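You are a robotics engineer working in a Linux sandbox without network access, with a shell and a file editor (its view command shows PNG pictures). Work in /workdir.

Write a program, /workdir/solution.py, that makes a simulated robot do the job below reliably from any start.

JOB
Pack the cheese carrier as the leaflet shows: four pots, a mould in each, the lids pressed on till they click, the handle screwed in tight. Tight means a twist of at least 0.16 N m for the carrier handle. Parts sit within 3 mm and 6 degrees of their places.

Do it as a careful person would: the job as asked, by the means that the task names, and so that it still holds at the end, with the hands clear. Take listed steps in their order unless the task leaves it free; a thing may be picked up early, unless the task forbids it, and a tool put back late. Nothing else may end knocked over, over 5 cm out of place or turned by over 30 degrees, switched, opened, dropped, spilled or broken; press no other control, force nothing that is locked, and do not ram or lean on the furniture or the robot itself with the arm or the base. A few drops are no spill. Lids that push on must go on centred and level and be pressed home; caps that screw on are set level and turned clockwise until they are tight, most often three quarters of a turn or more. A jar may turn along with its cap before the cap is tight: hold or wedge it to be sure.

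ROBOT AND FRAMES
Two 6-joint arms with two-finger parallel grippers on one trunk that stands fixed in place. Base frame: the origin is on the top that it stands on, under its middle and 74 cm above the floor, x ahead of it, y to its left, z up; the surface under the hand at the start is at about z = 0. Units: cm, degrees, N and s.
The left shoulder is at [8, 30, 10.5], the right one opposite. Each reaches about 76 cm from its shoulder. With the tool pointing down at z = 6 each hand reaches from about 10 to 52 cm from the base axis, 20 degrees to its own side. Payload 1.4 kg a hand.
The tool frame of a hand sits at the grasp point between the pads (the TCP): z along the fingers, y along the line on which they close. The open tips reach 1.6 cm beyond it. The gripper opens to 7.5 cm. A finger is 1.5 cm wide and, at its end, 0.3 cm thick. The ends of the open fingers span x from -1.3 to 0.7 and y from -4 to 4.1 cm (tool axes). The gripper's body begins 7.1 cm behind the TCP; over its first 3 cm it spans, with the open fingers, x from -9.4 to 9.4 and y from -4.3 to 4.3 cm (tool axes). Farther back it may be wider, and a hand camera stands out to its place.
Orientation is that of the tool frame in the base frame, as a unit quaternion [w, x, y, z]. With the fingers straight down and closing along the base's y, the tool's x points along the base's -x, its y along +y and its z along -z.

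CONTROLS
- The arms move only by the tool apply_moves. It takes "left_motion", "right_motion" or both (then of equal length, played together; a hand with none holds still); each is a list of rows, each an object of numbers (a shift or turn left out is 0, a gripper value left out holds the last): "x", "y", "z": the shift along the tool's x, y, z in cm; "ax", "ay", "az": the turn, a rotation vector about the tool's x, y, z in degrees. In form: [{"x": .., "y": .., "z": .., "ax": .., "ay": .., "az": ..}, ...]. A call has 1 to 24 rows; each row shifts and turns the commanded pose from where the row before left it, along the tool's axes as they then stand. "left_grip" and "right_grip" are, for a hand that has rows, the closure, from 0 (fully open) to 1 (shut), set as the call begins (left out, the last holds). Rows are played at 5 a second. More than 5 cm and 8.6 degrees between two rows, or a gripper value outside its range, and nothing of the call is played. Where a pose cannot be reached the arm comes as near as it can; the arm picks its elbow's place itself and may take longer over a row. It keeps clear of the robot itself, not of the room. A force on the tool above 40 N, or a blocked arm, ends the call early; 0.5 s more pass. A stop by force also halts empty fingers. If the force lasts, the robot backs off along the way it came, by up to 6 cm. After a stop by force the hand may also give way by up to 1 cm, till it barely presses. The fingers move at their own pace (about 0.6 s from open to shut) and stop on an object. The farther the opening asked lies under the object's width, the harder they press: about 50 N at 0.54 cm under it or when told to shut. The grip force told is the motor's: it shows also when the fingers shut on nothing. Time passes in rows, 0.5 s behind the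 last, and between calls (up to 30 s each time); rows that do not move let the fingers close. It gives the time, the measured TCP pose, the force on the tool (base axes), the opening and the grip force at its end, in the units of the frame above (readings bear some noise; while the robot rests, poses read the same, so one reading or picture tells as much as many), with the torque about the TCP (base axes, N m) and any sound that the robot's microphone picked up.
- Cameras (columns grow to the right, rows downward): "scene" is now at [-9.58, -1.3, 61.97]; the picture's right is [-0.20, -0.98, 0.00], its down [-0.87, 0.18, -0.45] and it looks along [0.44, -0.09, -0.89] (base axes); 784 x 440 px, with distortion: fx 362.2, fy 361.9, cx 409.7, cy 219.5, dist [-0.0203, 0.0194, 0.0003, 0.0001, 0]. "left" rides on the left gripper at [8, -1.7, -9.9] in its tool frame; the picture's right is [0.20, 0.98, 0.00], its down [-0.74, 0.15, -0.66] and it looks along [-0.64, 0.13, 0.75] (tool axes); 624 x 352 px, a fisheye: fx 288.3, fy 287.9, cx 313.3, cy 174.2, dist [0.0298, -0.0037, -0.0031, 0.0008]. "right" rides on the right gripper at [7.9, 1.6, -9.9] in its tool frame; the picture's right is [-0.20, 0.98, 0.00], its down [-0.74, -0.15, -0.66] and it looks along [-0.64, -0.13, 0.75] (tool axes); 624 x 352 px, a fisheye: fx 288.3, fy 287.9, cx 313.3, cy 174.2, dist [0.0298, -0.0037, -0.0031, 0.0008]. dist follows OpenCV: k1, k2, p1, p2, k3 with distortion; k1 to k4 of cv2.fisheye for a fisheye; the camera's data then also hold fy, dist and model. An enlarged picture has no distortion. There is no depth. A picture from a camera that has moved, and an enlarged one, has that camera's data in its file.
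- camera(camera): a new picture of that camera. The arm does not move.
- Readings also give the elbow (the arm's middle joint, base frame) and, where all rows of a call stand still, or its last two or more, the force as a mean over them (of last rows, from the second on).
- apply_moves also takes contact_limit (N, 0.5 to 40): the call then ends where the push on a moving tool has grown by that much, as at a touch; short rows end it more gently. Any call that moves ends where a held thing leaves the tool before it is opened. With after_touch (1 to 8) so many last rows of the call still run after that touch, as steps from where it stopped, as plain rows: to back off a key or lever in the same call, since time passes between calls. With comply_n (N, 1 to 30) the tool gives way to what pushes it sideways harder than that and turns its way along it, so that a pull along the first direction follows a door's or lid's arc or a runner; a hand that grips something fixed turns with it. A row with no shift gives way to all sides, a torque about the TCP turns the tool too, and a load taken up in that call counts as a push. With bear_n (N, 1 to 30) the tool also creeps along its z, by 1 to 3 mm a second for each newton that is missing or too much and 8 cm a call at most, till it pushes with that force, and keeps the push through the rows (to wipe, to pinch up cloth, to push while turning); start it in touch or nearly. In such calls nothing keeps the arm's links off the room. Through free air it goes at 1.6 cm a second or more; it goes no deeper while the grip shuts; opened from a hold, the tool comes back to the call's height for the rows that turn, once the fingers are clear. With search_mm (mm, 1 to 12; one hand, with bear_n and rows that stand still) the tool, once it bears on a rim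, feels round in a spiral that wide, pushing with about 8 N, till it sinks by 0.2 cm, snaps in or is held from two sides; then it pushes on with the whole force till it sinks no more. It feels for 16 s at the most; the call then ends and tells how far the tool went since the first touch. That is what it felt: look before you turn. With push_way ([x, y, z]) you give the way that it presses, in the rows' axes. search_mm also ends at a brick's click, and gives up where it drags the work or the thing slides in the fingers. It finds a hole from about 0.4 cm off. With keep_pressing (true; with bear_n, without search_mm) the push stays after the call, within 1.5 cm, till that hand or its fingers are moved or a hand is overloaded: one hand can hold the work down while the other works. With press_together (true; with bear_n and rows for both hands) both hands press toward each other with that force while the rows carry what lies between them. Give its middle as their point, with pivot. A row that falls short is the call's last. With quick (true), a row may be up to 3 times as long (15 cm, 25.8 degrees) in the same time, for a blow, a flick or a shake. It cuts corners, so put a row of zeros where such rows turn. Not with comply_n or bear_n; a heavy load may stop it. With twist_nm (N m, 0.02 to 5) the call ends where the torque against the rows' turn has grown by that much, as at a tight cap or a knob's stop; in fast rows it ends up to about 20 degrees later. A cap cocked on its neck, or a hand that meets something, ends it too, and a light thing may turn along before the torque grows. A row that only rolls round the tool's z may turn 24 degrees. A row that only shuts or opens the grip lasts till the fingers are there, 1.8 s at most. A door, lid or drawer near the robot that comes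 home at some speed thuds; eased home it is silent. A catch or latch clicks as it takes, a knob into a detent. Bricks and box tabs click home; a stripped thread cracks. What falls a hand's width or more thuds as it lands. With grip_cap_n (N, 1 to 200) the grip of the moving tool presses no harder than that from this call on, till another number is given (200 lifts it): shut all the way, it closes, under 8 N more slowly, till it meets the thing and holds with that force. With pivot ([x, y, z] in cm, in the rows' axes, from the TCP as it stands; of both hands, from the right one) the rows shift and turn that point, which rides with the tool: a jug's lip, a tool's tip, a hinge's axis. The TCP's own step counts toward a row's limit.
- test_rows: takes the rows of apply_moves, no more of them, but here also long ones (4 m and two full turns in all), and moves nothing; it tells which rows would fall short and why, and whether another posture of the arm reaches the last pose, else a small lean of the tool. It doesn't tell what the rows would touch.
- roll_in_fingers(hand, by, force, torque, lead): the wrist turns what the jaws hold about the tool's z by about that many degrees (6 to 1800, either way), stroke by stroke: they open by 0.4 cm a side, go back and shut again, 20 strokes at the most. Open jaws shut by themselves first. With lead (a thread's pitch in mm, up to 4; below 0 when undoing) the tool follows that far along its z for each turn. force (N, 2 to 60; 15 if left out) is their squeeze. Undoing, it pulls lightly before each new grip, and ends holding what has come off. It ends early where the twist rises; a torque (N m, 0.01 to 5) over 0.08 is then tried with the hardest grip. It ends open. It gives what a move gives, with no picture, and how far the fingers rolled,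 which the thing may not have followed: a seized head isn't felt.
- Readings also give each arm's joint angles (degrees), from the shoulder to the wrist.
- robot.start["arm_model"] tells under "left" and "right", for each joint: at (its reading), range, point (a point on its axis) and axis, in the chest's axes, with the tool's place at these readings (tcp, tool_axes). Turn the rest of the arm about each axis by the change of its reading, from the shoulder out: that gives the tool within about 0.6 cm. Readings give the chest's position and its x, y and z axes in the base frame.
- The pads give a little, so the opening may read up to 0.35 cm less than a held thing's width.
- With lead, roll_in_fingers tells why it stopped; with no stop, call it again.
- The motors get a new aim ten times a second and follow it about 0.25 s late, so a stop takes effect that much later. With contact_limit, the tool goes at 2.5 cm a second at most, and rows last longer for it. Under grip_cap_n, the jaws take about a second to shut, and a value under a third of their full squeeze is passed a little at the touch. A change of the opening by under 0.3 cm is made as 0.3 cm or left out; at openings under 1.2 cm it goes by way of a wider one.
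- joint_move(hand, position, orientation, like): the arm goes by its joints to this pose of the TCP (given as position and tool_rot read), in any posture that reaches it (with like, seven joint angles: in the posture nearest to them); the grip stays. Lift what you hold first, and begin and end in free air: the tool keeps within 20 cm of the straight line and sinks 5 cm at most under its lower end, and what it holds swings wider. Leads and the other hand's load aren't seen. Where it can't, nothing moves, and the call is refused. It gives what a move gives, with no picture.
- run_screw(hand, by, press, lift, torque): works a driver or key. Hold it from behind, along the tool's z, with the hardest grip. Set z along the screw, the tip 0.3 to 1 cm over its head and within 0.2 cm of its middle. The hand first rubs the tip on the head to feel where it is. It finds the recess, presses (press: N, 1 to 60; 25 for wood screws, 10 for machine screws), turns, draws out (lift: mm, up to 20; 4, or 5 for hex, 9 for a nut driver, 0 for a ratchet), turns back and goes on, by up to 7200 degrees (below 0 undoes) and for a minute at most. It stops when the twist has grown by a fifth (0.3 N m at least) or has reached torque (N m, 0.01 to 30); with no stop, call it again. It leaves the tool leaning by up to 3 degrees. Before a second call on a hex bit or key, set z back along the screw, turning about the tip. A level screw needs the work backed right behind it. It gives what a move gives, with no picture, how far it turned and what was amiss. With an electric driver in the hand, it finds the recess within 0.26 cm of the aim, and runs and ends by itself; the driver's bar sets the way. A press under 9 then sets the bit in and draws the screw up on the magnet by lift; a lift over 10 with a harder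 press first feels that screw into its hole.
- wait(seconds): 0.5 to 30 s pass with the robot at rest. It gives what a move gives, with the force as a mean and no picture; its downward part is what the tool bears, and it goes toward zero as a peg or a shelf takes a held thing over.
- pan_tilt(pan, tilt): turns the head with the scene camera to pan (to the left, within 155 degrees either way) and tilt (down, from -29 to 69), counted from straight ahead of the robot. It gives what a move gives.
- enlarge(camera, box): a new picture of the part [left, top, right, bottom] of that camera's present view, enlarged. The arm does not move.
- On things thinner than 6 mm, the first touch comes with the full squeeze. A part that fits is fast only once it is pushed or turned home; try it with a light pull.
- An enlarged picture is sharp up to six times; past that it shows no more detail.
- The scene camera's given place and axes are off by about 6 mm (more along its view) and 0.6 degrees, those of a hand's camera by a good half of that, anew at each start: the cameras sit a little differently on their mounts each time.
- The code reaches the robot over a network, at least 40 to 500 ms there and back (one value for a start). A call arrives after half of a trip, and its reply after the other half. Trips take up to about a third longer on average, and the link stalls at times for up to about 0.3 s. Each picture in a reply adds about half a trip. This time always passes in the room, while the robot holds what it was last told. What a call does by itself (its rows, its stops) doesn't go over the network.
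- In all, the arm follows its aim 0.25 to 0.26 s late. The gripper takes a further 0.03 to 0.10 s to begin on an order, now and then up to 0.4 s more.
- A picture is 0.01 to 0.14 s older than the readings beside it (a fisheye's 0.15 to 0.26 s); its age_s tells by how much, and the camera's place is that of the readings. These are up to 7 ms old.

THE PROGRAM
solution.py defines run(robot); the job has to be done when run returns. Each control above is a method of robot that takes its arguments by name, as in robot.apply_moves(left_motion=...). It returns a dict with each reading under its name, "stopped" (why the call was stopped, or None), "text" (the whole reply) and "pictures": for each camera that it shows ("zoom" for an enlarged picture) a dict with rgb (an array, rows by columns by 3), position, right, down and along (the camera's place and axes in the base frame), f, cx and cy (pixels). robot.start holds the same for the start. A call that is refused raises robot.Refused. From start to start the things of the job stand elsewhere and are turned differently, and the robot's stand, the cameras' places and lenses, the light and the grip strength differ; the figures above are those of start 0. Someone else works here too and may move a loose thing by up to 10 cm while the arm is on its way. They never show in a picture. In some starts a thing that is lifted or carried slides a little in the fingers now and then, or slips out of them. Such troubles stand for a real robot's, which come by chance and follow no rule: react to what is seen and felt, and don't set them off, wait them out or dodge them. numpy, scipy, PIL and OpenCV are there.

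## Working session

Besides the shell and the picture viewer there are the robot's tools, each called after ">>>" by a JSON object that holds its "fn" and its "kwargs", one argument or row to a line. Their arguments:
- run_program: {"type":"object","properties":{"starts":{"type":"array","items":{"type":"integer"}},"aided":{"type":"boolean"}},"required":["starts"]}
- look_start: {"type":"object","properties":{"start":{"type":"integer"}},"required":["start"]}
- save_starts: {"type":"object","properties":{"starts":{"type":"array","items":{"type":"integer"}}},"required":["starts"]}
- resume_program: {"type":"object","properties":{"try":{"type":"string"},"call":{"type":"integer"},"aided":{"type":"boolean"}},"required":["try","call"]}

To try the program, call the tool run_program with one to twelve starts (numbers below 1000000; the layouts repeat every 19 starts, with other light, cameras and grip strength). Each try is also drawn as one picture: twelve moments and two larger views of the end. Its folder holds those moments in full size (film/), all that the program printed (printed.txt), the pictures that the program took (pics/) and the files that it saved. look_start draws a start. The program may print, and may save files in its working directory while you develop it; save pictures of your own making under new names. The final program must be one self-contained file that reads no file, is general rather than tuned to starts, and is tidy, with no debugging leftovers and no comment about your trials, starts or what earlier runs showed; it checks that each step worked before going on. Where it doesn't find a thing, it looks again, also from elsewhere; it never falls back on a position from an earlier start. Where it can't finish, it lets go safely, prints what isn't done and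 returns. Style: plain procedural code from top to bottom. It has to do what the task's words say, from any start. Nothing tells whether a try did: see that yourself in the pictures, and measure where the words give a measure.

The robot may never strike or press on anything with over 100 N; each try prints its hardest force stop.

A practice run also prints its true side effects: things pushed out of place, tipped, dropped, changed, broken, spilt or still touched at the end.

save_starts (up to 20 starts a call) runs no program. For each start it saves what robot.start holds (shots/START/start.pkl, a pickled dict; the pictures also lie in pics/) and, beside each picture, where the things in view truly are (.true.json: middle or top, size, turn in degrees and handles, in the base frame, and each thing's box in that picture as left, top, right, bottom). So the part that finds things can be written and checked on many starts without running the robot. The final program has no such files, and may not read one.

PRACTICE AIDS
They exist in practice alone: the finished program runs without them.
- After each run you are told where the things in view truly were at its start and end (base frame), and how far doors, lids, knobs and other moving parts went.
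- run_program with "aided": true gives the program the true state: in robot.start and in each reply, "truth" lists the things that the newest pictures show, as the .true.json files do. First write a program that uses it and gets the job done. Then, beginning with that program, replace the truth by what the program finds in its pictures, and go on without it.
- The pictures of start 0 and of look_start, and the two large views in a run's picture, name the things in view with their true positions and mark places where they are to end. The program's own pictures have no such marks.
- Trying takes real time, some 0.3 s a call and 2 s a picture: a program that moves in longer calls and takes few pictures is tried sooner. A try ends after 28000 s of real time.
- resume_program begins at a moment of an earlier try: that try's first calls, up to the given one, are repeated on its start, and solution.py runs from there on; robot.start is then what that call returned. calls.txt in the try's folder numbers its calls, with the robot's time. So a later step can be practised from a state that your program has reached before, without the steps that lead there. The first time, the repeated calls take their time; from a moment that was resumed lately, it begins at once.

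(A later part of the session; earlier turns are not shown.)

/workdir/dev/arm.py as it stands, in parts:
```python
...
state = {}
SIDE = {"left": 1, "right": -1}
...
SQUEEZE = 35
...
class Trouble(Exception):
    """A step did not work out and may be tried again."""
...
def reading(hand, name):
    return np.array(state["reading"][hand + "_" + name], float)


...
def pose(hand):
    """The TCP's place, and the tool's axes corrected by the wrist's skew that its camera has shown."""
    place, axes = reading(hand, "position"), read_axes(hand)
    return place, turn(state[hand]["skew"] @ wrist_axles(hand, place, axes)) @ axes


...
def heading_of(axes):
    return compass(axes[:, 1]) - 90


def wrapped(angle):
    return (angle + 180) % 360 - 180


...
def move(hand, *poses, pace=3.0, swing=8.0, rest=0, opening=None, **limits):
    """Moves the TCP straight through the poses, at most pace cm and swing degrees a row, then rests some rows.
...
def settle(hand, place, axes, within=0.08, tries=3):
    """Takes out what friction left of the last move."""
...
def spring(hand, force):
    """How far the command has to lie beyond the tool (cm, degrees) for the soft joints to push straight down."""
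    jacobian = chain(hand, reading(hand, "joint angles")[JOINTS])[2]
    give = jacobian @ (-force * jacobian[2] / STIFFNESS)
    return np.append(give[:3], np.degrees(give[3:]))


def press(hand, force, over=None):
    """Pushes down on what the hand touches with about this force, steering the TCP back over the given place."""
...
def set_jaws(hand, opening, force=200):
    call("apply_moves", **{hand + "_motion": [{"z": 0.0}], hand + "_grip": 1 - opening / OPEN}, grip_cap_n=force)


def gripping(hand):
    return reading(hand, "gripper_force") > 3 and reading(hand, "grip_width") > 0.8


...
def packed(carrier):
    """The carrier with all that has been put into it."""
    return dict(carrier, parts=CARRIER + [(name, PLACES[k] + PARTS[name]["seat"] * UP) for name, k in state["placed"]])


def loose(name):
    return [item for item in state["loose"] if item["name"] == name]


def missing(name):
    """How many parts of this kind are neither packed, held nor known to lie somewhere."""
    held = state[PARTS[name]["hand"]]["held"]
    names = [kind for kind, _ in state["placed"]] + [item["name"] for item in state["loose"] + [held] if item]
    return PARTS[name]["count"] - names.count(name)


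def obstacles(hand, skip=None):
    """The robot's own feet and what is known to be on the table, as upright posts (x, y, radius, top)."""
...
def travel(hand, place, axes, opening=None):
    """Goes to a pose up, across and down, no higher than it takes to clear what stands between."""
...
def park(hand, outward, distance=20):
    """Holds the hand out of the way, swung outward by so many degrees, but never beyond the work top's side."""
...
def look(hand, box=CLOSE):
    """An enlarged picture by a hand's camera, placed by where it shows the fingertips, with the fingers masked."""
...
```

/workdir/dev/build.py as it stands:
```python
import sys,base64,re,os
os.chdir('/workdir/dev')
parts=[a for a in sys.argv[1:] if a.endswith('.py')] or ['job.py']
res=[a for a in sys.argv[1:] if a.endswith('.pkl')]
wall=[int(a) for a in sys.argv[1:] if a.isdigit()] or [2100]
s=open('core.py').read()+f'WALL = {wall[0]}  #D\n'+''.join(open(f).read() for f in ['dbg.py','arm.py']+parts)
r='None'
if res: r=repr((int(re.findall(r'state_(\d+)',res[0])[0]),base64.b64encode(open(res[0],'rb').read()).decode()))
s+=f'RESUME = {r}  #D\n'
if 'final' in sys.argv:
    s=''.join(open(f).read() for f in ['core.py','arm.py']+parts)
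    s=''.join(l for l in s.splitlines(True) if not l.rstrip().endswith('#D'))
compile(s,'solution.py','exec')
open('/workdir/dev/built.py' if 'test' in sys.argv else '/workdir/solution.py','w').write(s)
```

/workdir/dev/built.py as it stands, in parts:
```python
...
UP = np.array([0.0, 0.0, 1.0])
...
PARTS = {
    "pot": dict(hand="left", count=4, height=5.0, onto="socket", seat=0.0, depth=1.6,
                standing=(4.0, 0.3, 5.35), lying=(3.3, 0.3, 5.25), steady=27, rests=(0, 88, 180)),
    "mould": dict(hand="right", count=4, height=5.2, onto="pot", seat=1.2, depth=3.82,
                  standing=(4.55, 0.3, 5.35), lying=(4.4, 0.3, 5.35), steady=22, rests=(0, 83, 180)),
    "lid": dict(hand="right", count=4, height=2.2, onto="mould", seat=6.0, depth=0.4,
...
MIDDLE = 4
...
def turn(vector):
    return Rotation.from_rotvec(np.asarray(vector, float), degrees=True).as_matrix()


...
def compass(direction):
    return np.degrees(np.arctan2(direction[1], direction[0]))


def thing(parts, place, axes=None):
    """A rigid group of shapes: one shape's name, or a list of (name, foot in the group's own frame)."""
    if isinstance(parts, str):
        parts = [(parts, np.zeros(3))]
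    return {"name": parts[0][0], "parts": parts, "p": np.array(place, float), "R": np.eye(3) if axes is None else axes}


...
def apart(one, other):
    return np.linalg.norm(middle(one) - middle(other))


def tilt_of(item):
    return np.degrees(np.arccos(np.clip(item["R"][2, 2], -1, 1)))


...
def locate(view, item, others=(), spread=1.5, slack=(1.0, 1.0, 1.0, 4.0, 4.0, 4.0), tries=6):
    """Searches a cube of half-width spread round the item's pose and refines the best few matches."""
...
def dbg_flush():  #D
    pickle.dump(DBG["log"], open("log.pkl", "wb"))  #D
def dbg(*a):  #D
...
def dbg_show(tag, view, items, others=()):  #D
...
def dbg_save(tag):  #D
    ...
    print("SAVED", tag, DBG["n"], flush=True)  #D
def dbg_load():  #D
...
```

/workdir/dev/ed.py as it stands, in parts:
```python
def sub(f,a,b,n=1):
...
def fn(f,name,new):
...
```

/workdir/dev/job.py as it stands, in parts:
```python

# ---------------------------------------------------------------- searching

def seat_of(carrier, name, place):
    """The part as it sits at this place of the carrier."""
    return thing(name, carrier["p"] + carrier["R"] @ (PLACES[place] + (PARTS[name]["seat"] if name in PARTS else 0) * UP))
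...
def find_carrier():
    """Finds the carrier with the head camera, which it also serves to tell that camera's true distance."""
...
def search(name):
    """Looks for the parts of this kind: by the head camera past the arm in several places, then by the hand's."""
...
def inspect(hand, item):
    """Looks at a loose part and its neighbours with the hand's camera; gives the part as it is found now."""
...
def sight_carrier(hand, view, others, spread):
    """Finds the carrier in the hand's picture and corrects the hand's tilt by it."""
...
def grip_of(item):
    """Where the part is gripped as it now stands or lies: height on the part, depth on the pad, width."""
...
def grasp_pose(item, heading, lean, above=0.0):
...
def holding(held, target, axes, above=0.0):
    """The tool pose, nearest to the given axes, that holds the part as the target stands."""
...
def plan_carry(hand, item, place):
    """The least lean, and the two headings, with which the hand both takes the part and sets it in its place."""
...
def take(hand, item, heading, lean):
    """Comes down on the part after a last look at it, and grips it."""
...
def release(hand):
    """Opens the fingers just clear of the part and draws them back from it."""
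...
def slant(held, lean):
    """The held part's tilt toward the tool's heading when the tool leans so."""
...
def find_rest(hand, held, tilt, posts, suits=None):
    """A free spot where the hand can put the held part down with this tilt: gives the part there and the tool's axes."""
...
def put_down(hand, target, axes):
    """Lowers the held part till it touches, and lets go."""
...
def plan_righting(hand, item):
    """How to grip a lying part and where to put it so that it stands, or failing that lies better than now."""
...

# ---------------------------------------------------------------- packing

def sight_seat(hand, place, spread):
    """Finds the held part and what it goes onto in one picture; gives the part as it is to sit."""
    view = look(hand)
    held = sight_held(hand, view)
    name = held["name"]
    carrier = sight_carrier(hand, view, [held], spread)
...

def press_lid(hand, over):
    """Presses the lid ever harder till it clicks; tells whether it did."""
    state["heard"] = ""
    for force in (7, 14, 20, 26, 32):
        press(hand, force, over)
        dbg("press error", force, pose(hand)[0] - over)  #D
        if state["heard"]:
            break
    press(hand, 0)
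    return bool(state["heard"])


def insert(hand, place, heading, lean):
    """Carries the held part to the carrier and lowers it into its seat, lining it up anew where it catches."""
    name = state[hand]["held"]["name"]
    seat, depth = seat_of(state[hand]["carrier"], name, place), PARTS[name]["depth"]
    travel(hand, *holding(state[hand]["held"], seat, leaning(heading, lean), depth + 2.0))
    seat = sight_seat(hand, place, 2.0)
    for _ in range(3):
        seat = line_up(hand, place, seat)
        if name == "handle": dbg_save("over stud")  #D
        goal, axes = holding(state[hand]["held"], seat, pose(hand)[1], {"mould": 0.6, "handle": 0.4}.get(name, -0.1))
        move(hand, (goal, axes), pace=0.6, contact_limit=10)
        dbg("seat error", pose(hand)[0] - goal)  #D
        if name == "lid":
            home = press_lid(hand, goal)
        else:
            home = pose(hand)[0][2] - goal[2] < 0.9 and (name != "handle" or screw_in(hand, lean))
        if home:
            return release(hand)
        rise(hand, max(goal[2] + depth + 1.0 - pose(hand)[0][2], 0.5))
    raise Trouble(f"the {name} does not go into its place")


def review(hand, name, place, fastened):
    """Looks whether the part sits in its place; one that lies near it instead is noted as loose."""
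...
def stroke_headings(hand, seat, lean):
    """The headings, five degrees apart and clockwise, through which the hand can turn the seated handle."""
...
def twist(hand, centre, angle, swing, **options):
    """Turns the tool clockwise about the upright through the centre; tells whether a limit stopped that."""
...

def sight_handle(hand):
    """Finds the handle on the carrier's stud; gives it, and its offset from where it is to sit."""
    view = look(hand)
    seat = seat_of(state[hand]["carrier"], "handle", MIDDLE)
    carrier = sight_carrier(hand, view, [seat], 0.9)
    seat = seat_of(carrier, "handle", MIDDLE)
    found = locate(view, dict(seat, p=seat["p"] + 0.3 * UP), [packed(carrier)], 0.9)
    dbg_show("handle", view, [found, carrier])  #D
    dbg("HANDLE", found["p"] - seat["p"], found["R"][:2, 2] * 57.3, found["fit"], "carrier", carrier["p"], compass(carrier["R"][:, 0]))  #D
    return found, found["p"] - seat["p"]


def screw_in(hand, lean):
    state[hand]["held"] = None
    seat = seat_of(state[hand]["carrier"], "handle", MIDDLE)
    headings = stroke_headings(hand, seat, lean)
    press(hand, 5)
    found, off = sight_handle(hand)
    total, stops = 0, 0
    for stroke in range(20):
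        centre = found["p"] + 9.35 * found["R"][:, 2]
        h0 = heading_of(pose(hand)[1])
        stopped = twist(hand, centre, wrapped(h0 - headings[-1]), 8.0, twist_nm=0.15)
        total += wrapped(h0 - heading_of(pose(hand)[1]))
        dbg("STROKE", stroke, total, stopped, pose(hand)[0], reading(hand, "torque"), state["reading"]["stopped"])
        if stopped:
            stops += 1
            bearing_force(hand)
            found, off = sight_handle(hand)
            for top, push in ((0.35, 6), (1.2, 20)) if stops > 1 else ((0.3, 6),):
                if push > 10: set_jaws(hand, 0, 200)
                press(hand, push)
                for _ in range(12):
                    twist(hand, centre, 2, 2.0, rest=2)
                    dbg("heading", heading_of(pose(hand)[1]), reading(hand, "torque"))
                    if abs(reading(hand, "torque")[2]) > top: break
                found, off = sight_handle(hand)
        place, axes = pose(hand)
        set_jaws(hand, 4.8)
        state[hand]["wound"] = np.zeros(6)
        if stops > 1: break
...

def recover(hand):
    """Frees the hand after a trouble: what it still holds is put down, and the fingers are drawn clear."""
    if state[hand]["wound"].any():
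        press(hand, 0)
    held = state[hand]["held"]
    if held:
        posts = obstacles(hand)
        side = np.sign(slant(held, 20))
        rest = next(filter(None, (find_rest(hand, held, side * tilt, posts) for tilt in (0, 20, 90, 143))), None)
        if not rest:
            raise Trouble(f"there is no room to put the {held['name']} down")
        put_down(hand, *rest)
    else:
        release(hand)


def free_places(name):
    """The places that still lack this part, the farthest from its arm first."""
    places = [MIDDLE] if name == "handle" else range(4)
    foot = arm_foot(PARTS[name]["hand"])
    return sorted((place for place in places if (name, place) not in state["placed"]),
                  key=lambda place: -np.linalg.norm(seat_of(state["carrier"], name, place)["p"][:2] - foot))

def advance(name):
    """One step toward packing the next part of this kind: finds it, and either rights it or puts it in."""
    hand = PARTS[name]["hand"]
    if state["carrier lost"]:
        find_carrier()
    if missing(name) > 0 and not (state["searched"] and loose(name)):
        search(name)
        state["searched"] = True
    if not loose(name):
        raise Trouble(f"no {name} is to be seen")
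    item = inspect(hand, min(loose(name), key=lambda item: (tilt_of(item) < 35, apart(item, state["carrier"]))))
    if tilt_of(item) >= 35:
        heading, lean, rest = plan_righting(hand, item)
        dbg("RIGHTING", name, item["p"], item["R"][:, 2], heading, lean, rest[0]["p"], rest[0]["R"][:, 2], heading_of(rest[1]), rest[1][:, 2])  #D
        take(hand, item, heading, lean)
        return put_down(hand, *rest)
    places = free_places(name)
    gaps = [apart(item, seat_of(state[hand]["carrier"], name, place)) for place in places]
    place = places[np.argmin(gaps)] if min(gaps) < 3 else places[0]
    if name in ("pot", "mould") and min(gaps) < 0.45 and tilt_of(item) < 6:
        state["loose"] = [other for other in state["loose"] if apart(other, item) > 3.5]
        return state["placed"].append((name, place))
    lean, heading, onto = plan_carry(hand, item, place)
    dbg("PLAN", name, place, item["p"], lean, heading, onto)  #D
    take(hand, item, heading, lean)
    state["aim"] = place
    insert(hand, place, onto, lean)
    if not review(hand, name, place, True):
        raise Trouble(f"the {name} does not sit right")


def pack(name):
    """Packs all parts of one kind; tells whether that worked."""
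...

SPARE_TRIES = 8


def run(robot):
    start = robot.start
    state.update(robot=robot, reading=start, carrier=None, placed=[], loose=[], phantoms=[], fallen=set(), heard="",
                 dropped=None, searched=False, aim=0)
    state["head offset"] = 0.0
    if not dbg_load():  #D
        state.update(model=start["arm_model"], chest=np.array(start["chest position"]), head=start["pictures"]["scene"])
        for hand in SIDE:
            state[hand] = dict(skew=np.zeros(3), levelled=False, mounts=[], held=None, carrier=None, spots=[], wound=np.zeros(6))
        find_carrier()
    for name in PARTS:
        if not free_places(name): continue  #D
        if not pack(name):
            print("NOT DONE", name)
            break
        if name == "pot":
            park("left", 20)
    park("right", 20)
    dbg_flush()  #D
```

```bash
cd /workdir/dev; cat ed.py; cp job.py job_c3.py; cp arm.py arm_c3.py; cat > e1.py <<'EOF'
from ed import sub, fn
fn('job.py','sight_handle','''def sight_handle(hand):
    """Finds the handle on the carrier's stud; gives it, and its offset from where it is to sit."""
    view = look(hand)
    seat = seat_of(state[hand]["carrier"], "handle", MIDDLE)
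    carrier = sight_carrier(hand, view, [seat], 0.9)
    seat = seat_of(carrier, "handle", MIDDLE)
    found = locate(view, dict(seat, p=seat["p"] + 0.3 * UP), [packed(carrier)], 0.9)
    dbg_show("handle", view, [found, carrier])  #D
    dbg("HANDLE", found["p"] - seat["p"], found["R"][:2, 2] * 57.3, found["fit"], "carrier", carrier["p"], compass(carrier["R"][:, 0]))  #D
    return found, found["p"] - seat["p"]


def on_stud(handle, offset):
    return handle["fit"] > 0.5 and np.linalg.norm(offset[:2]) < 0.35 and offset[2] < 0.65 and tilt_of(handle) < 8


def knob_of(handle):
    return handle["p"] + PARTS["handle"]["standing"][0] * handle["R"][:, 2]


def start_thread(hand):
    """Gives the held handle its first stroke if it stands on the stud; tells whether it does."""
    press(hand, 5)
    handle, offset = sight_handle(hand)
    if on_stud(handle, offset):
        last = stroke_headings(hand, handle, state["lean"])[-1]
        state["threaded"], state[hand]["held"] = True, None
        twist(hand, knob_of(handle), wrapped(heading_of(pose(hand)[1]) - last), twist_nm=0.15)
    press(hand, 0)
    return state["threaded"]


def tighten(hand, knob, idle):
    """Turns on in small steps, holding the carrier down, till the twist is safely over TIGHT; tells whether it came."""
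    set_jaws(hand, 0)
    press(hand, 14)
    twists = [0.0]
    while len(twists) < 16 and min(twists[-2:]) < TIGHT + 0.11:
        twist(hand, knob, 2.0, rest=2)
        twists.append(reading(hand, "torque")[2] - idle)
    dbg("TIGHTEN", np.array(twists), idle)  #D
    press(hand, 0)
    return sorted(twists)[-2] > TIGHT + 0.06
''')
fn('job.py','screw_in','''def screw_in(hand):
    """Turns the handle that stands on the stud, stroke by stroke, till it is tight."""
    lean, opening = state["lean"], PARTS["handle"]["standing"][2] + 1.9
    seat = seat_of(state[hand]["carrier"], "handle", MIDDLE)
    headings = stroke_headings(hand, seat, lean)
    travel(hand, *grasp_pose(seat, headings[0], lean, 3.6), opening)
    idle, snug = [], False
    for stroke in range(MOST_STROKES):
        handle, offset = sight_handle(hand)
        if not on_stud(handle, offset):
            state.update(threaded=False, searched=False)
            state["fallen"].add("handle")
            raise Trouble("the handle is not on the stud")
        knob = knob_of(handle)
        upright = thing("handle", knob - knob_of(thing("handle", np.zeros(3))))
        if stroke == 0:
            move(hand, grasp_pose(upright, headings[0], lean, 3.0), grasp_pose(upright, headings[0], lean), pace=1.0)
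        settle(hand, *grasp_pose(upright, headings[0], lean), within=0.25, tries=2)
        if snug and tighten(hand, knob, np.median(idle) if idle else 0.05):
            release(hand)
            if offset[2] > 0.2:
                raise Trouble("the handle binds before it is home")
            return
        set_jaws(hand, 0, SQUEEZE)
        press(hand, 6)
        snug = twist(hand, knob, wrapped(heading_of(pose(hand)[1]) - headings[-1]), twist_nm=0.15)
        dbg("STROKE", stroke, snug, reading(hand, "torque"))  #D
        if not snug:
            idle.append(reading(hand, "torque")[2])
            snug = idle[-1] > np.median(idle) + 0.12
        press(hand, 0, opening=opening)
        turned = heading_of(pose(hand)[1])
        back = turned + np.linspace(0, wrapped(headings[0] - turned), int(abs(wrapped(headings[0] - turned)) / 8) + 2)
        move(hand, *[grasp_pose(upright, heading, lean) for heading in back[1:]], swing=8.5, rest=1)
    raise Trouble("the handle does not come tight")
''')
fn('job.py','twist','''def twist(hand, centre, angle, **options):
    """Turns the tool clockwise about the upright through the centre; tells whether a limit stopped that."""
    place, axes = pose(hand)
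    spins = [turn([0, 0, -part]) for part in np.linspace(0, angle, int(abs(angle) / 8) + 2)[1:]]
    return move(hand, *[(centre + spin @ (place - centre), spin @ axes) for spin in spins], swing=8.5, **options)
''')
sub('job.py','''            home = pose(hand)[0][2] - goal[2] < 0.9 and (name != "handle" or screw_in(hand, lean))''',
'''            home = pose(hand)[0][2] - goal[2] < 0.9 and (name != "handle" or start_thread(hand))''')
sub('job.py','''    state["heard"] = ""
    for force in''','''    for force in''')
sub('job.py','''        goal, axes = holding(state[hand]["held"], seat, pose(hand)[1], {"mould"''','''        state["heard"] = ""
        goal, axes = holding(state[hand]["held"], seat, pose(hand)[1], {"mould"''')
sub('job.py','''        if state["heard"]:
            break
    press(hand, 0)
    return bool(state["heard"])''','''        if clicked():
            break
    press(hand, 0)
    return clicked()''')
sub('job.py','''def press_lid(hand, over):''','''def clicked():
    return "snap" in state["heard"] or "click" in state["heard"]


def press_lid(hand, over):''')
fn('job.py','review','''def review(hand, name, place, felt):
    """Looks whether the part sits in its place; one that lies near it instead is noted as loose.

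    A part that was felt to go home counts as packed unless the picture plainly shows otherwise."""
    view = look(hand)
    carrier = sight_carrier(hand, view, [seat_of(state[hand]["carrier"], name, place)], 0.9)
    seat = seat_of(carrier, name, place)
    found = locate(view, seat, [packed(carrier)], 0.9)
    dbg_show("check", view, [found, carrier])  #D
    dbg("CHECK", name, found["p"] - seat["p"], found["R"][:2, 2] * 57.3)  #D
    in_place = np.linalg.norm(found["p"] - seat["p"]) < 0.45 and tilt_of(found) < 6
    if (felt and (in_place or found["fit"] < 0.7)) or (name in ("pot", "mould") and in_place and found["fit"] > 0.55):
        state["placed"].append((name, place))
        return True
    if found["fit"] > 0.7:
        state["loose"].append(found)
    else:
        state["fallen"].add(name)
        state["searched"] = False
    return False
''')
fn('job.py','recover','''def recover(hand):
    """Frees the hand after a trouble: what it still holds is put down, and the fingers are drawn clear."""
    if state[hand]["wound"].any():
        press(hand, 0)
    held = state[hand]["held"]
    if held:
        posts = obstacles(hand)
        side = np.sign(slant(held, 20))
        rest = next(filter(None, (find_rest(hand, held, side * tilt, posts) for tilt in (0, 20, 90, 143))), None)
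        if not rest:
            raise Trouble(f"there is no room to put the {held['name']} down")
        put_down(hand, *rest)
    elif pose(hand)[0][2] < 15:
        release(hand)
    name, state["dropped"] = state["dropped"], None
    if name:
        state["fallen"].add(name)
        state["searched"] = False
        if np.linalg.norm((pose(hand)[0] - seat_of(state[hand]["carrier"], name, state["aim"])["p"])[:2]) < 5:
            review(hand, name, state["aim"], False)
''')
fn('job.py','advance','''def advance(name):
    """One step toward packing the next part of this kind: finds it, and either rights it or puts it in."""
    hand = PARTS[name]["hand"]
    if state["carrier lost"]:
        find_carrier()
    if state["threaded"]:
        screw_in(hand)
        return review(hand, name, MIDDLE, True)
    if missing(name) > 0 and not (state["searched"] and loose(name)):
        search(name)
        state["searched"] = True
    if not loose(name):
        raise Trouble(f"no {name} is to be seen")
    item = inspect(hand, min(loose(name), key=lambda item: (tilt_of(item) < 35, apart(item, state["carrier"]))))
    if tilt_of(item) >= 35:
        heading, lean, rest = plan_righting(hand, item)
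        dbg("RIGHTING", name, item["p"], item["R"][:, 2], heading, lean, rest[0]["p"], rest[0]["R"][:, 2], heading_of(rest[1]), rest[1][:, 2])  #D
        take(hand, item, heading, lean)
        return put_down(hand, *rest)
    places = free_places(name)
    gaps = [apart(item, seat_of(state[hand]["carrier"], name, place)) for place in places]
    place = state["aim"] = places[np.argmin(gaps)] if min(gaps) < 3 else places[0]
    if name != "lid" and min(gaps) < (0.8 if name == "handle" else 0.45) and tilt_of(item) < 6:
        state["loose"] = [other for other in state["loose"] if apart(other, item) > 3.5]
        return state.update(threaded=True) if name == "handle" else state["placed"].append((name, place))
    state["lean"], heading, onto = plan_carry(hand, item, place)
    dbg("PLAN", name, place, item["p"], state["lean"], heading, onto)  #D
    take(hand, item, heading, state["lean"])
    insert(hand, place, onto, state["lean"])
    if name != "handle" and not review(hand, name, place, name == "lid"):
        raise Trouble(f"the {name} does not sit right")
''')
fn('job.py','pack','''def lacking(name):
    return PARTS[name]["count"] - [kind for kind, _ in state["placed"]].count(name)


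def pack(name):
    """Packs all parts of one kind; tells whether that worked."""
    state["searched"] = troubled = False
    for _ in range(PARTS[name]["count"] + SPARE_TRIES):
        try:
            if troubled:
                recover(PARTS[name]["hand"])
            troubled = False
            if lacking(name):
                advance(name)
            dbg_save(name)  #D
        except Trouble as trouble:
            print("Trouble:", trouble)
            troubled = True
            dbg_save("trouble")  #D
        if not lacking(name):
            return True
    return False


def withdraw(hand):
    """Puts down what the hand may still hold and takes it clear of the work."""
    for _ in range(3):
        try:
            if state[hand]["held"] or gripping(hand):
                recover(hand)
            return park(hand, 20)
        except Trouble as trouble:
            print("Trouble:", trouble)
''')
s=open('job.py').read()
i=s.index('SPARE_TRIES = 8')
s=s[:i]+'''def run(robot):
    start = robot.start
    state.update(robot=robot, reading=start, model=start["arm_model"], chest=np.array(start["chest position"]),
                 head=start["pictures"]["scene"], carrier=None, placed=[], loose=[], phantoms=[], fallen=set(),
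                 heard="", dropped=None, searched=False, threaded=False, aim=0, lean=20)
    state.update({"head offset": 0.0, "carrier lost": True})
    for hand in SIDE:
        state[hand] = dict(skew=np.zeros(3), levelled=False, mounts=[], held=None, carrier=None, spots=[], wound=np.zeros(6))
    dbg_load()  #D
    for name in PARTS:
        if not lacking(name): continue  #D
        done = pack(name)
        if not done or name in ("pot", "handle"):
            withdraw(PARTS[name]["hand"])
        if not done:
            break
    undone = [f"{lacking(name)} {name}" for name in PARTS if lacking(name)]
    print("Not done: " + ", ".join(undone) if undone else "The carrier is packed.")
    dbg_flush()  #D
'''
s=s.replace('''

# ---------------------------------------------------------------- searching
''','''

# ---------------------------------------------------------------- searching
''')
open('job.py','w').write(s)
sub('job.py','''# ---------------------------------------------------------------- packing
''','''# ---------------------------------------------------------------- packing

TIGHT = 0.16  # N m
MOST_STROKES = 24
SPARE_TRIES = 8

''')
fn('arm.py','press','''def press(hand, force, over=None, **options):
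    """Pushes down on what the hand touches with about this force, steering the TCP back over the given place."""
    place, axes = pose(hand)
    more = spring(hand, force) - state[hand]["wound"]
    state[hand]["wound"] = spring(hand, force)
    drift = 0 if over is None else (over - place) * [1, 1, 0]
    move(hand, (place + more[:3] + drift, turn(more[3:]) @ axes), pace=0.7, rest=1, **options)
''')
EOF
python e1.py && python build.py test && python -m pyflakes built.py 2>&1 | head; grep -n "def plan_carry" -A18 job.py
```

```text
def sub(f,a,b,n=1):
    s=open(f).read(); assert s.count(a)>=1,(f,a); assert n==0 or s.count(a)==n,(f,a,s.count(a)); open(f,'w').write(s.replace(a,b))
def fn(f,name,new):
    import re
    s=open(f).read(); m=re.search(r'^def '+name+r'\(.*?(?=^\S|\Z)',s,re.S|re.M); 
    m=re.search(r'^def '+name+r'\([^\n]*\n(?:(?:[ \t][^\n]*)?\n)*',s,re.M); assert m,name
    open(f,'w').write(s[:m.start()]+(new.strip('\n')+'\n\n\n' if new else '')+s[m.end():])
python3.13: No module named pyflakes
193:def plan_carry(hand, item, place):
194-    """The least lean, and the two headings, with which the hand both takes the part and sets it in its place."""
195-    name = item["name"]
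196-    seat, posts = seat_of(state[hand]["carrier"], name, place), obstacles(hand, item)
197-    if on_carrier(item):
198-        posts = posts[np.linalg.norm(posts[:, :2] - item["p"][:2], axis=1) > 1.5]
199-    for lean in range(15, 55, 5):
200-        if name != "handle":
201-            onto = choose_heading(hand, seat, lean, PARTS[name]["depth"] + 2.5, posts[:3])
202-        else:
203-            onto = viewing_heading(hand, seat, lean) if len(stroke_headings(hand, seat, lean)) > 20 else None
204-        heading = None if onto is None else choose_heading(hand, item, lean, 5.0, posts)
205-        if heading is not None:
206-            return lean, heading, onto
207-    raise Trouble(f"the {name} or its place is out of reach")
208-
209-
210-def take(hand, item, heading, lean):
211-    """Comes down on the part after a last look at it, and grips it."""
```

```bash
cd /workdir/dev; cat > e2.py <<'EOF'
from ed import sub, fn
sub('job.py','def start_thread(hand):','def start_thread(hand, lean):')
sub('job.py','start_thread(hand))','start_thread(hand, lean))')
sub('job.py','handle, state["lean"])[-1]','handle, lean)[-1]')
sub('job.py','''    lean, opening = state["lean"], PARTS["handle"]["standing"][2] + 1.9
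    seat = seat_of(state[hand]["carrier"], "handle", MIDDLE)
    headings = stroke_headings(hand, seat, lean)
''','''    seat = seat_of(state[hand]["carrier"], "handle", MIDDLE)
    lean = max(range(15, 45, 5), key=lambda lean: len(stroke_headings(hand, seat, lean)) - lean / 5.1)
    headings, opening = stroke_headings(hand, seat, lean), grip_of(seat)[2] + 1.9
    if len(headings) < 8:
        raise Trouble("the handle is out of reach")
''')
sub('job.py','state["lean"], heading, onto = plan','lean, heading, onto = plan')
sub('job.py','item["p"], state["lean"], heading, onto)','item["p"], lean, heading, onto)')
sub('job.py','take(hand, item, heading, state["lean"])','take(hand, item, heading, lean)')
sub('job.py','insert(hand, place, onto, state["lean"])','insert(hand, place, onto, lean)')
sub('job.py',', aim=0, lean=20)',', aim=0)')
EOF
python e2.py && python build.py test && cat t2.py && cat > lint.py <<'EOF'
import ast,sys,builtins
src=open(sys.argv[1]).read(); t=ast.parse(src)
glob=set(dir(builtins))
for n in t.body:
    for x in ast.walk(n) if not isinstance(n,(ast.FunctionDef,ast.ClassDef)) else [n]:
        if isinstance(x,(ast.FunctionDef,ast.ClassDef)): glob.add(x.name)
        elif isinstance(x,ast.Name) and isinstance(x.ctx,ast.Store): glob.add(x.id)
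        elif isinstance(x,ast.alias): glob.add((x.asname or x.name).split('.')[0])
used=set()
for n in t.body:
    loc=set()
    for x in ast.walk(n):
        if isinstance(x,ast.Name) and isinstance(x.ctx,ast.Store): loc.add(x.id)
        elif isinstance(x,ast.arg): loc.add(x.arg)
        elif isinstance(x,ast.FunctionDef): loc.add(x.name)
        elif isinstance(x,ast.ExceptHandler) and x.name: loc.add(x.name)
        elif isinstance(x,ast.alias): loc.add((x.asname or x.name).split('.')[0])
    loads={x.id for x in ast.walk(n) if isinstance(x,ast.Name) and isinstance(x.ctx,ast.Load)}
    used|=loads
    for u in loads-loc-glob: print('undefined',u,'in',getattr(n,'name',n.lineno))
    if isinstance(n,ast.FunctionDef):
        for u in loc-loads-{n.name,'_'}: print('unused local',u,'in',n.name)
print('unused globals',glob-used-set(dir(builtins)))
print('long lines',[i+1 for i,l in enumerate(src.splitlines()) if len(l)>120 and not l.endswith('#D')])
EOF
python lint.py built.py
```

```text
import sys,pickle,time,json,signal
import built as S, numpy as np
from dv import *
signal.alarm(0)
def init(n):
    st=pickle.load(open(f'../shots/{n}/start.pkl','rb'))
    S.state.update(model=st['arm_model'],chest=np.array(st['chest position']),placed=[],loose=[],phantoms=[],fallen=set())
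    T=json.load(open(f'../shots/{n}/pics/000_scene.true.json'))['things']
    c=[t for t in T if t['name']=='cheese carrier'][0]
    S.state['carrier']=S.thing(S.CARRIER,[*c['centre'][:2],0],S.turn([0,0,(c['yaw']+45)%90-45]))
    for h in S.SIDE: S.state[h]=dict(skew=np.zeros(3),held=None,carrier=S.state['carrier'],spots=[],wound=np.zeros(6))
    return T
if __name__=='__main__':
  for n in (7,2,0):
    T=init(n); c=S.state['carrier']['p']
    S.state['placed']=[(k,p) for k in('pot','mould','lid') for p in range(4)]
    S.state['right']['spots']=[np.array([x,c[1]-15-8.4*k,.6]) for x in(39.8,31.3) for k in range(4)]
    seat=S.seat_of(S.state['carrier'],'handle',4)
    print(n,c,[(l,len(S.stroke_headings('right',seat,l))) for l in(10,15,20,25,30)])
    for pos in ([23.7,c[1]-29,.6],[20,-36,0],[18,-22,0]):
      for h in range(0,360,45):
        it=S.resting('handle',90,h,np.array(pos)); t=time.time()
        try:
            hd,l,(tg,ax)=S.plan_righting('right',it); S.joint_room('right',*S.grasp_pose(it,hd,l)); a=S.dbg_angles.copy()
            pl,A=S.grasp_pose(it,hd,l); held=dict(it,p=(it['p']-pl)@A,R=A.T@it['R']); S.joint_room('right',*S.holding(held,tg,ax))
            print(pos,h,'pick',round(S.wrapped(hd)),l,a.round(0),'->',S.middle(tg),round(S.tilt_of(tg)),round(S.heading_of(ax)),S.dbg_angles.round(0),round(time.time()-t,1))
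        except S.Trouble as e: print(pos,h,e,round(time.time()-t,1))
unused local a in dbg_alarm
unused globals {'run'}
long lines [47, 742, 798, 991, 1169, 1176, 1377]
```

```bash
cd /workdir/dev; python build.py 2700
```

```text
(no output)
```

>>> {"fn": "run_program", "kwargs": {
  "starts": [21,32,38]
}}

```text
start 21: the program ran to its end; ended at 384 s after 293 calls; force stops 0; side effects: none; picture: runs/012_start21/film.png
truly, at the start (base frame, cm): cheese carrier middle [34.3, -15.4, 1.9], turned -91.0 degrees; cheese pot middle [39.1, 24.1, 3.1], turned -90.0 degrees; cheese mould middle [39.8, -30.9, 3.2], turned -90.0 degrees; cheese pot middle [37.7, 15.6, 3.1], turned 31.0 degrees; cheese mould middle [39.8, -39.3, 3.2], turned -90.0 degrees; cheese pot middle [39.1, 7.3, 3.1], turned -90.0 degrees; cheese mould middle [39.8, -47.7, 3.2], turned -90.0 degrees; cheese pot middle [39.1, -1.1, 3.1], turned -90.0 degrees; cheese mould middle [39.8, -56.1, 3.2], turned -90.0 degrees; cheese lid middle [31.3, -30.9, 1.7], turned -90.0 degrees; cheese lid middle [31.3, -39.3, 1.7], turned -90.0 degrees; cheese lid middle [25.4, -48.0, 1.7], turned 92.0 degrees; cheese lid middle [31.3, -56.1, 1.7], turned -90.0 degrees; carrier handle middle [3.5, -49.6, 1.5], turned -100.0 degrees; blue t-shirt middle [56.9, 21.6, 3.3], its own corners (two of the hem, then the upper outer ends) [[50.4, 21.4, 0.1], [55.8, 21.0, 0.1], [60.5, 11.8, 0.1], [51.6, 28.9, 0.1]], the middle of its top edge [63.6, 20.5, 0.2], 18% lying open; steel tray middle [39.1, 11.5, 0.7], turned -90.0 degrees
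truly, at the end (base frame, cm): cheese carrier middle [34.3, -15.4, 1.9], turned -91.0 degrees; cheese pot middle [30.0, -11.1, 3.9], turned -130.0 degrees; cheese mould middle [38.9, -11.1, 5.2], turned -56.0 degrees; cheese pot middle [38.8, -11.1, 3.9], turned 0.0 degrees; cheese mould middle [38.7, -20.0, 5.2], turned -58.0 degrees; cheese pot middle [29.9, -19.9, 3.9], turned -118.0 degrees; cheese mould middle [30.0, -11.1, 5.2], turned -24.0 degrees; cheese pot middle [38.7, -20.0, 3.9], turned -103.0 degrees; cheese mould middle [39.8, -56.1, 3.2], turned -90.0 degrees; cheese lid middle [31.3, -30.9, 1.7], turned -90.0 degrees; cheese lid middle [31.3, -39.3, 1.7], turned -90.0 degrees; cheese lid middle [25.4, -48.0, 1.7], turned 92.0 degrees; cheese lid middle [31.3, -56.1, 1.7], turned -90.0 degrees; carrier handle middle [3.5, -49.6, 1.5], turned -100.0 degrees; steel tray middle [31.8, -43.5, 0.7], turned -90.0 degrees; steel tray middle [39.1, 11.5, 0.7], turned -90.0 degrees
#282 t=370.7 w=729  right_motion=4 -> [32.22, -22.1, 15.72] F [-0.9, 0.6, -0.5] T [-0.02, -0.03, -0.02] w 7.5 0.0  
#283 t=371.9 w=730  right_motion=3 right_grip=0.0 -> [30.89, -22.29, 12.02] F [1.2, 0.6, -0.3] T [-0.02, -0.01, 0.01] w 7.5 0.1  
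    level [ 0.15 -0.07  0.  ] skew [ 0.12  0.17 -1.23] q [17.  7. 98. 75. 90.  1.] at [ 34.3  -15.6    0.05]
    v284 loose_mould [ 22.3  -28.04   0.4 ] [-0.01  0.    1.  ] fit 0.16/93; [ 27.66 -16.37  -0.17] [-0.04  0.02  1.  ] fit 0.12/113
    v284 inspect [ 33.82 -18.62  -2.69] [-0.01 -1.    0.02] fit 0.91/127
Trouble: the mould lies where the hand can't right it
SAVED trouble 284
#285 t=373.7 w=735  right_motion=1 right_grip=0.0 grip_cap_n=200 -> [30.9, -22.3, 12.0] F [0.9, -0.1, -0.1] T [0.02, -0.05, -0.03] w 7.5 0.1  
#286 t=375.1 w=738  right_motion=4 -> [30.85, -22.31, 15.6] F [0.5, -0.5, -0.9] T [0.0, 0.01, 0.03] w 7.5 0.2  
#287 t=376.3 w=739  right_motion=3 right_grip=0.0 -> [31.41, -21.95, 12.33] F [0.9, -0.5, 0.6] T [0.02, 0.03, -0.03] w 7.5 0.0  
    level [ 0.06 -0.    0.  ] skew [ 0.1   0.23 -1.23] q [17.  8. 96. 75. 90.  1.] at [ 34.38 -15.6    0.04]
    v288 loose_mould [ 42.91 -32.33   0.37] [-0.  0.  1.] fit 0.30/96; [ 22.88 -28.02   0.25] [-0.01  0.04  1.  ] fit 0.14/89; [ 28.46 -15.8    0.39] [-0.02  0.01  1.  ] fit 0.15/99
    v288 inspect [ 35.65 -18.64  -0.7 ] [-0.01 -1.    0.04] fit 0.91/121
Trouble: the mould lies where the hand can't right it
SAVED trouble 288
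#289 t=378.1 w=744  right_motion=1 right_grip=0.0 grip_cap_n=200 -> [31.42, -21.95, 12.31] F [0.4, 0.1, 0.9] T [0.01, -0.01, 0.0] w 7.5 0.1  
#290 t=379.6 w=745  right_motion=4 -> [31.39, -22.01, 15.77] F [-2.0, -0.5, -1.4] T [0.01, -0.02, -0.02] w 7.5 0.1  
#291 t=380.8 w=747  right_motion=3 right_grip=0.0 -> [33.19, -21.69, 12.23] F [0.1, -0.1, 0.4] T [0.01, 0.01, 0.01] w 7.5 0.0  
    level [-0.35  0.08 -0.  ] skew [ 0.29 -0.08 -1.23] q [17. 12. 92. 76. 90.  1.] at [ 34.46 -15.72   0.1 ]
    v292 loose_mould [ 43.17 -31.83   0.53] [0.02 0.01 1.  ] fit 0.25/101; [36.28 -7.4   0.77] [-0.06 -0.05  1.  ] fit 0.20/91; [ 49.26 -23.53   0.55] [ 0.01 -0.06  1.  ] fit 0.28/149; [ 25.57 -28.62   0.4 ] [-0.02 -0.    1.  ] fit 0.18/117
    v292 inspect [ 34.3  -18.91  -0.62] [-0.02 -1.    0.07] fit 0.88/125
Trouble: the mould lies where the hand can't right it
SAVED trouble 292
#293 t=383.7 w=753  right_motion=8 right_grip=0.0 -> [24.77, -36.87, 16.81] F [0.6, -0.3, -0.3] T [-0.02, 0.0, -0.05] w 7.5 0.2  
Not done: 1 mould, 4 lid, 1 handle

start 32: the program ran to its end; ended at 407 s after 289 calls; force stops 1, the hardest at 46 N; side effects: none; picture: runs/012_start32/film.png
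truly, at the start (base frame, cm): cheese carrier middle [32.3, 4.0, 1.9], turned -90.0 degrees; cheese pot middle [36.4, 47.8, 3.1], turned -89.0 degrees; cheese mould middle [39.8, -10.9, 3.2], turned -90.0 degrees; cheese pot middle [36.6, 39.4, 3.1], turned -89.0 degrees; cheese mould middle [39.8, -19.3, 3.2], turned -90.0 degrees; cheese pot middle [36.7, 31.0, 3.1], turned -89.0 degrees; cheese mould middle [39.8, -27.7, 3.2], turned -90.0 degrees; cheese pot middle [36.9, 22.6, 3.1], turned -89.0 degrees; cheese mould middle [39.8, -36.1, 3.2], turned -90.0 degrees; cheese lid middle [31.3, -10.9, 1.7], turned -90.0 degrees; cheese lid middle [31.3, -19.3, 1.7], turned -90.0 degrees; cheese lid middle [31.3, -27.7, 1.7], turned -90.0 degrees; cheese lid middle [31.3, -36.1, 1.7], turned -90.0 degrees; carrier handle middle [18.0, -26.7, 1.9], turned 179.0 degrees; steel tray middle [36.6, 35.2, 0.7], turned -89.0 degrees; steel tray middle [31.8, -23.5, 0.7], turned -90.0 degrees
truly, at the end (base frame, cm): cheese carrier middle [24.1, 3.0, 1.9], turned -92.0 degrees; cheese pot middle [19.9, 7.5, 3.9], turned 180.0 degrees; cheese mould middle [28.8, 7.3, 5.2], turned -63.0 degrees; cheese pot middle [28.8, 7.2, 3.9], turned -151.0 degrees; cheese mould middle [19.9, 7.6, 5.2], turned -37.0 degrees; cheese pot middle [19.6, -1.4, 3.9], turned -163.0 degrees; cheese mould middle [28.5, -1.7, 5.2], turned -41.0 degrees; cheese pot middle [28.4, -1.6, 3.9], turned -24.0 degrees; cheese mould middle [19.6, -1.4, 5.2], turned -14.0 degrees; cheese lid middle [28.8, 7.3, 8.5], turned -69.0 degrees; cheese lid middle [19.9, 7.6, 8.5], turned -43.0 degrees; cheese lid middle [28.5, -1.7, 8.5], turned -43.0 degrees; cheese lid middle [31.3, -36.1, 1.7], turned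 -90.0 degrees; carrier handle middle [18.0, -26.7, 1.9], turned 178.0 degrees; steel tray middle [34.2, 35.1, 0.7], turned -97.0 degrees; steel tray middle [31.8, -23.5, 0.7], turned -90.0 degrees
imit at 46 N (the readings are from after the stop); the commanded pose is now the measured one)
SAVED trouble 280
#281 t=397.4 w=813  right_motion=1 right_grip=0.0 grip_cap_n=200 -> [45.27, -9.05, 12.03] F [-1.8, 0.7, 2.3] T [-0.01, -0.36, 0.03] w 7.5 0.2  {'stops so far': '1, the hardest at 46 N'}
#282 t=398.2 w=814  right_motion=4 -> [45.77, -8.81, 12.32] F [-1.5, 1.5, 1.0] T [0.07, -0.44, 0.04] w 7.48 0.1  {'right hand out of reach, approached as far as the arm can': 'row 1 (row 1: joint 4 at its end (1 is at the shoulder); short by 0.6 cm and 0.0 degrees)', 'stops so far': '1, the hardest at 46 N'}
Trouble: the right arm fell short
SAVED trouble 282
#283 t=399.0 w=815  right_motion=1 right_grip=0.0 grip_cap_n=200 -> [45.77, -8.82, 12.29] F [-4.6, -0.4, -0.1] T [0.11, -0.42, 0.0] w 7.48 0.2  {'stops so far': '1, the hardest at 46 N'}
#284 t=399.8 w=817  right_motion=4 -> [45.84, -8.86, 12.43] F [-4.5, -0.6, -1.5] T [0.1, -0.34, 0.01] w 7.48 0.1  {'right hand out of reach, approached as far as the arm can': 'row 1 (row 1: joint 4 at its end (1 is at the shoulder); short by 1.0 cm and 0.0 degrees)', 'stops so far': '1, the hardest at 46 N'}
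Trouble: the right arm fell short
SAVED trouble 284
#285 t=400.6 w=818  right_motion=1 right_grip=0.0 grip_cap_n=200 -> [45.86, -8.86, 12.42] F [-4.6, -0.6, 0.3] T [0.1, -0.33, 0.04] w 7.48 0.0  {'stops so far': '1, the hardest at 46 N'}
#286 t=401.5 w=819  right_motion=4 -> [45.69, -8.91, 12.44] F [2.0, 0.7, 1.4] T [0.03, -0.13, 0.04] w 7.5 0.0  {'right hand out of reach, approached as far as the arm can': 'row 1 (row 1: joint 4 at its end (1 is at the shoulder); short by 1.0 cm and 0.0 degrees)', 'stops so far': '1, the hardest at 46 N'}
Trouble: the right arm fell short
SAVED trouble 286
#287 t=402.3 w=820  right_motion=1 right_grip=0.0 grip_cap_n=200 -> [45.7, -8.93, 12.41] F [0.6, 0.5, 0.9] T [0.04, -0.1, 0.05] w 7.5 0.0  {'stops so far': '1, the hardest at 46 N'}
#288 t=403.1 w=821  right_motion=4 -> [45.71, -9.07, 12.44] F [-1.0, -0.5, -0.8] T [0.04, -0.15, 0.06] w 7.5 0.1  {'right hand out of reach, approached as far as the arm can': 'row 1 (row 1: joint 4 at its end (1 is at the shoulder); short by 0.9 cm and 0.0 degrees)', 'stops so far': '1, the hardest at 46 N'}
Trouble: the right arm fell short
SAVED trouble 288
#289 t=406.5 w=825  right_motion=14 right_grip=0.0 -> [24.02, -36.94, 17.58] F [0.2, 0.2, 0.1] T [0.0, -0.01, 0.02] w 7.5 0.0  {'stops so far': '1, the hardest at 46 N'}
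Not done: 1 lid, 1 handle

start 38: the program ran to its end; ended at 704 s after 423 calls; force stops 0; side effects: none; picture: runs/012_start38/film.png
truly, at the start (base frame, cm): cheese carrier middle [33.4, -6.1, 1.9], turned -95.0 degrees; cheese pot middle [38.1, 39.3, 3.1], turned -96.0 degrees; cheese mould middle [39.8, -20.9, 3.2], turned -90.0 degrees; cheese pot middle [37.4, 29.5, 3.1], turned -10.0 degrees; cheese mould middle [39.8, -29.3, 3.2], turned -90.0 degrees; cheese pot middle [36.5, 22.6, 3.1], turned -96.0 degrees; cheese mould middle [39.8, -37.7, 3.2], turned -90.0 degrees; cheese pot middle [35.7, 14.3, 3.1], turned -96.0 degrees; cheese mould middle [39.8, -46.1, 3.2], turned -90.0 degrees; cheese lid middle [31.3, -20.9, 1.7], turned -90.0 degrees; cheese lid middle [31.3, -29.3, 1.7], turned -90.0 degrees; cheese lid middle [31.3, -37.7, 1.7], turned -90.0 degrees; cheese lid middle [31.3, -46.0, 1.7], turned -90.0 degrees; carrier handle middle [24.8, -45.3, 2.0], turned 51.0 degrees; steel tray middle [36.9, 26.8, 0.7], turned -96.0 degrees; steel tray middle [31.8, -33.5, 0.7], turned -90.0 degrees
truly, at the end (base frame, cm): cheese carrier middle [33.4, -6.1, 1.9], turned -95.0 degrees; cheese pot middle [29.5, -1.3, 3.9], turned -163.0 degrees; cheese mould middle [38.4, -2.2, 5.2], turned -63.0 degrees; cheese pot middle [38.3, -2.1, 3.9], turned -53.0 degrees; cheese mould middle [29.6, -1.3, 5.2], turned -43.0 degrees; cheese pot middle [28.7, -10.0, 3.9], turned -112.0 degrees; cheese mould middle [37.4, -10.7, 5.2], turned -65.0 degrees; cheese pot middle [37.4, -10.7, 3.9], turned -123.0 degrees; cheese mould middle [28.8, -10.1, 5.2], turned -27.0 degrees; cheese lid middle [38.4, -2.2, 8.5], turned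 -70.0 degrees; cheese lid middle [29.6, -1.3, 8.5], turned -44.0 degrees; cheese lid middle [37.4, -10.7, 8.5], turned -45.0 degrees; cheese lid middle [28.8, -10.1, 8.5], turned -20.0 degrees; carrier handle middle [33.4, -6.1, 8.3], turned -93.0 degrees; steel tray middle [31.8, -33.5, 0.7], turned -90.0 degrees; steel tray middle [36.9, 26.8, 0.7], turned -95.0 degrees
  0.31] 0.83 carrier [33.98 -6.81  0.03] -1.7
#406 t=678.0 w=1498  right_motion=1 right_grip=1.0 grip_cap_n=200 -> [33.7, -6.79, 12.7] F [0.1, -0.3, 0.6] T [-0.01, 0.02, -0.04] w 2.84 49.7  
#407 t=679.9 w=1505  right_motion=6 -> [33.75, -6.87, 12.6] F [0.2, 0.4, 14.4] T [0.01, -0.1, -0.02] w 2.84 49.9  
#408 t=681.3 w=1510  right_motion=3 -> [33.74, -6.87, 12.6] F [1.0, -0.7, 13.9] T [0.05, -0.1, 0.1] w 2.84 50.0  
#409 t=682.6 w=1515  right_motion=3 -> [33.76, -6.89, 12.6] F [-2.7, -0.5, 12.4] T [0.14, -0.37, 0.13] w 2.84 50.3  
#410 t=684.0 w=1519  right_motion=3 -> [33.76, -6.89, 12.6] F [-1.7, -0.7, 12.9] T [0.07, -0.17, 0.2] w 2.84 50.2  
#411 t=685.3 w=1525  right_motion=3 -> [33.75, -6.89, 12.6] F [-1.5, -1.0, 13.4] T [0.11, -0.44, 0.19] w 2.84 49.8  
#412 t=686.7 w=1529  right_motion=3 -> [33.76, -6.9, 12.6] F [-2.3, -1.0, 12.9] T [0.12, -0.43, 0.23] w 2.84 49.6  
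#413 t=688.0 w=1534  right_motion=3 -> [33.75, -6.91, 12.59] F [-0.6, -0.8, 13.7] T [0.03, -0.12, 0.28] w 2.84 50.0  
#414 t=689.4 w=1539  right_motion=3 -> [33.74, -6.91, 12.59] F [-2.0, -0.6, 12.9] T [0.07, -0.45, 0.27] w 2.84 49.5  
#415 t=690.7 w=1543  right_motion=3 -> [33.75, -6.91, 12.59] F [-2.6, 0.0, 13.3] T [0.06, -0.44, 0.24] w 2.84 49.7  
#416 t=692.0 w=1547  right_motion=3 -> [33.74, -6.92, 12.58] F [-0.5, -1.3, 13.7] T [0.03, -0.24, 0.23] w 2.84 50.0  
#417 t=693.4 w=1551  right_motion=3 -> [33.74, -6.92, 12.58] F [-0.5, -1.1, 14.0] T [-0.01, -0.31, 0.34] w 2.84 50.3  
#418 t=694.7 w=1555  right_motion=3 -> [33.75, -6.89, 12.57] F [-2.4, -1.0, 13.0] T [0.01, -0.31, 0.48] w 2.84 50.5  
    TIGHTEN [0.   0.07 0.1  0.17 0.15 0.2  0.25 0.24 0.2  0.2  0.31 0.44] 0.04
#419 t=696.6 w=1562  right_motion=6 -> [33.73, -6.84, 12.64] F [-2.1, -3.3, 0.1] T [0.08, -0.2, 0.5] w 2.84 50.0  
#420 t=697.8 w=1565  right_motion=1 right_grip=0.39 grip_cap_n=200 -> [33.73, -6.72, 12.69] F [-0.2, 0.2, -0.3] T [0.0, -0.01, 0.07] w 4.52 0.0  
#421 t=699.4 w=1567  right_motion=4 -> [33.73, -6.95, 16.08] F [-0.8, 0.6, 0.6] T [-0.03, 0.03, 0.02] w 4.52 0.1  
    level [0.57 0.13 0.04] skew [-2.76 -3.67 -1.83] q [ 38.  20.  71.  80.  76. -38.] at [34.14 -7.09 -0.02]
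    v422 check [34.04 -6.96  3.08] [-0.02  0.    1.  ] fit 0.85/130; [34.11 -6.93 -0.02] [-0.  0.  1.] fit 0.60/1176
    CHECK handle [-0.07 -0.03  0.14] [-0.99  0.25]
SAVED handle 422
#423 t=704.2 w=1577  right_motion=14 right_grip=0.0 -> [24.56, -36.91, 17.08] F [-1.2, -0.1, -1.6] T [0.0, -0.04, -0.03] w 7.51 0.1  
The carrier is packed.
```

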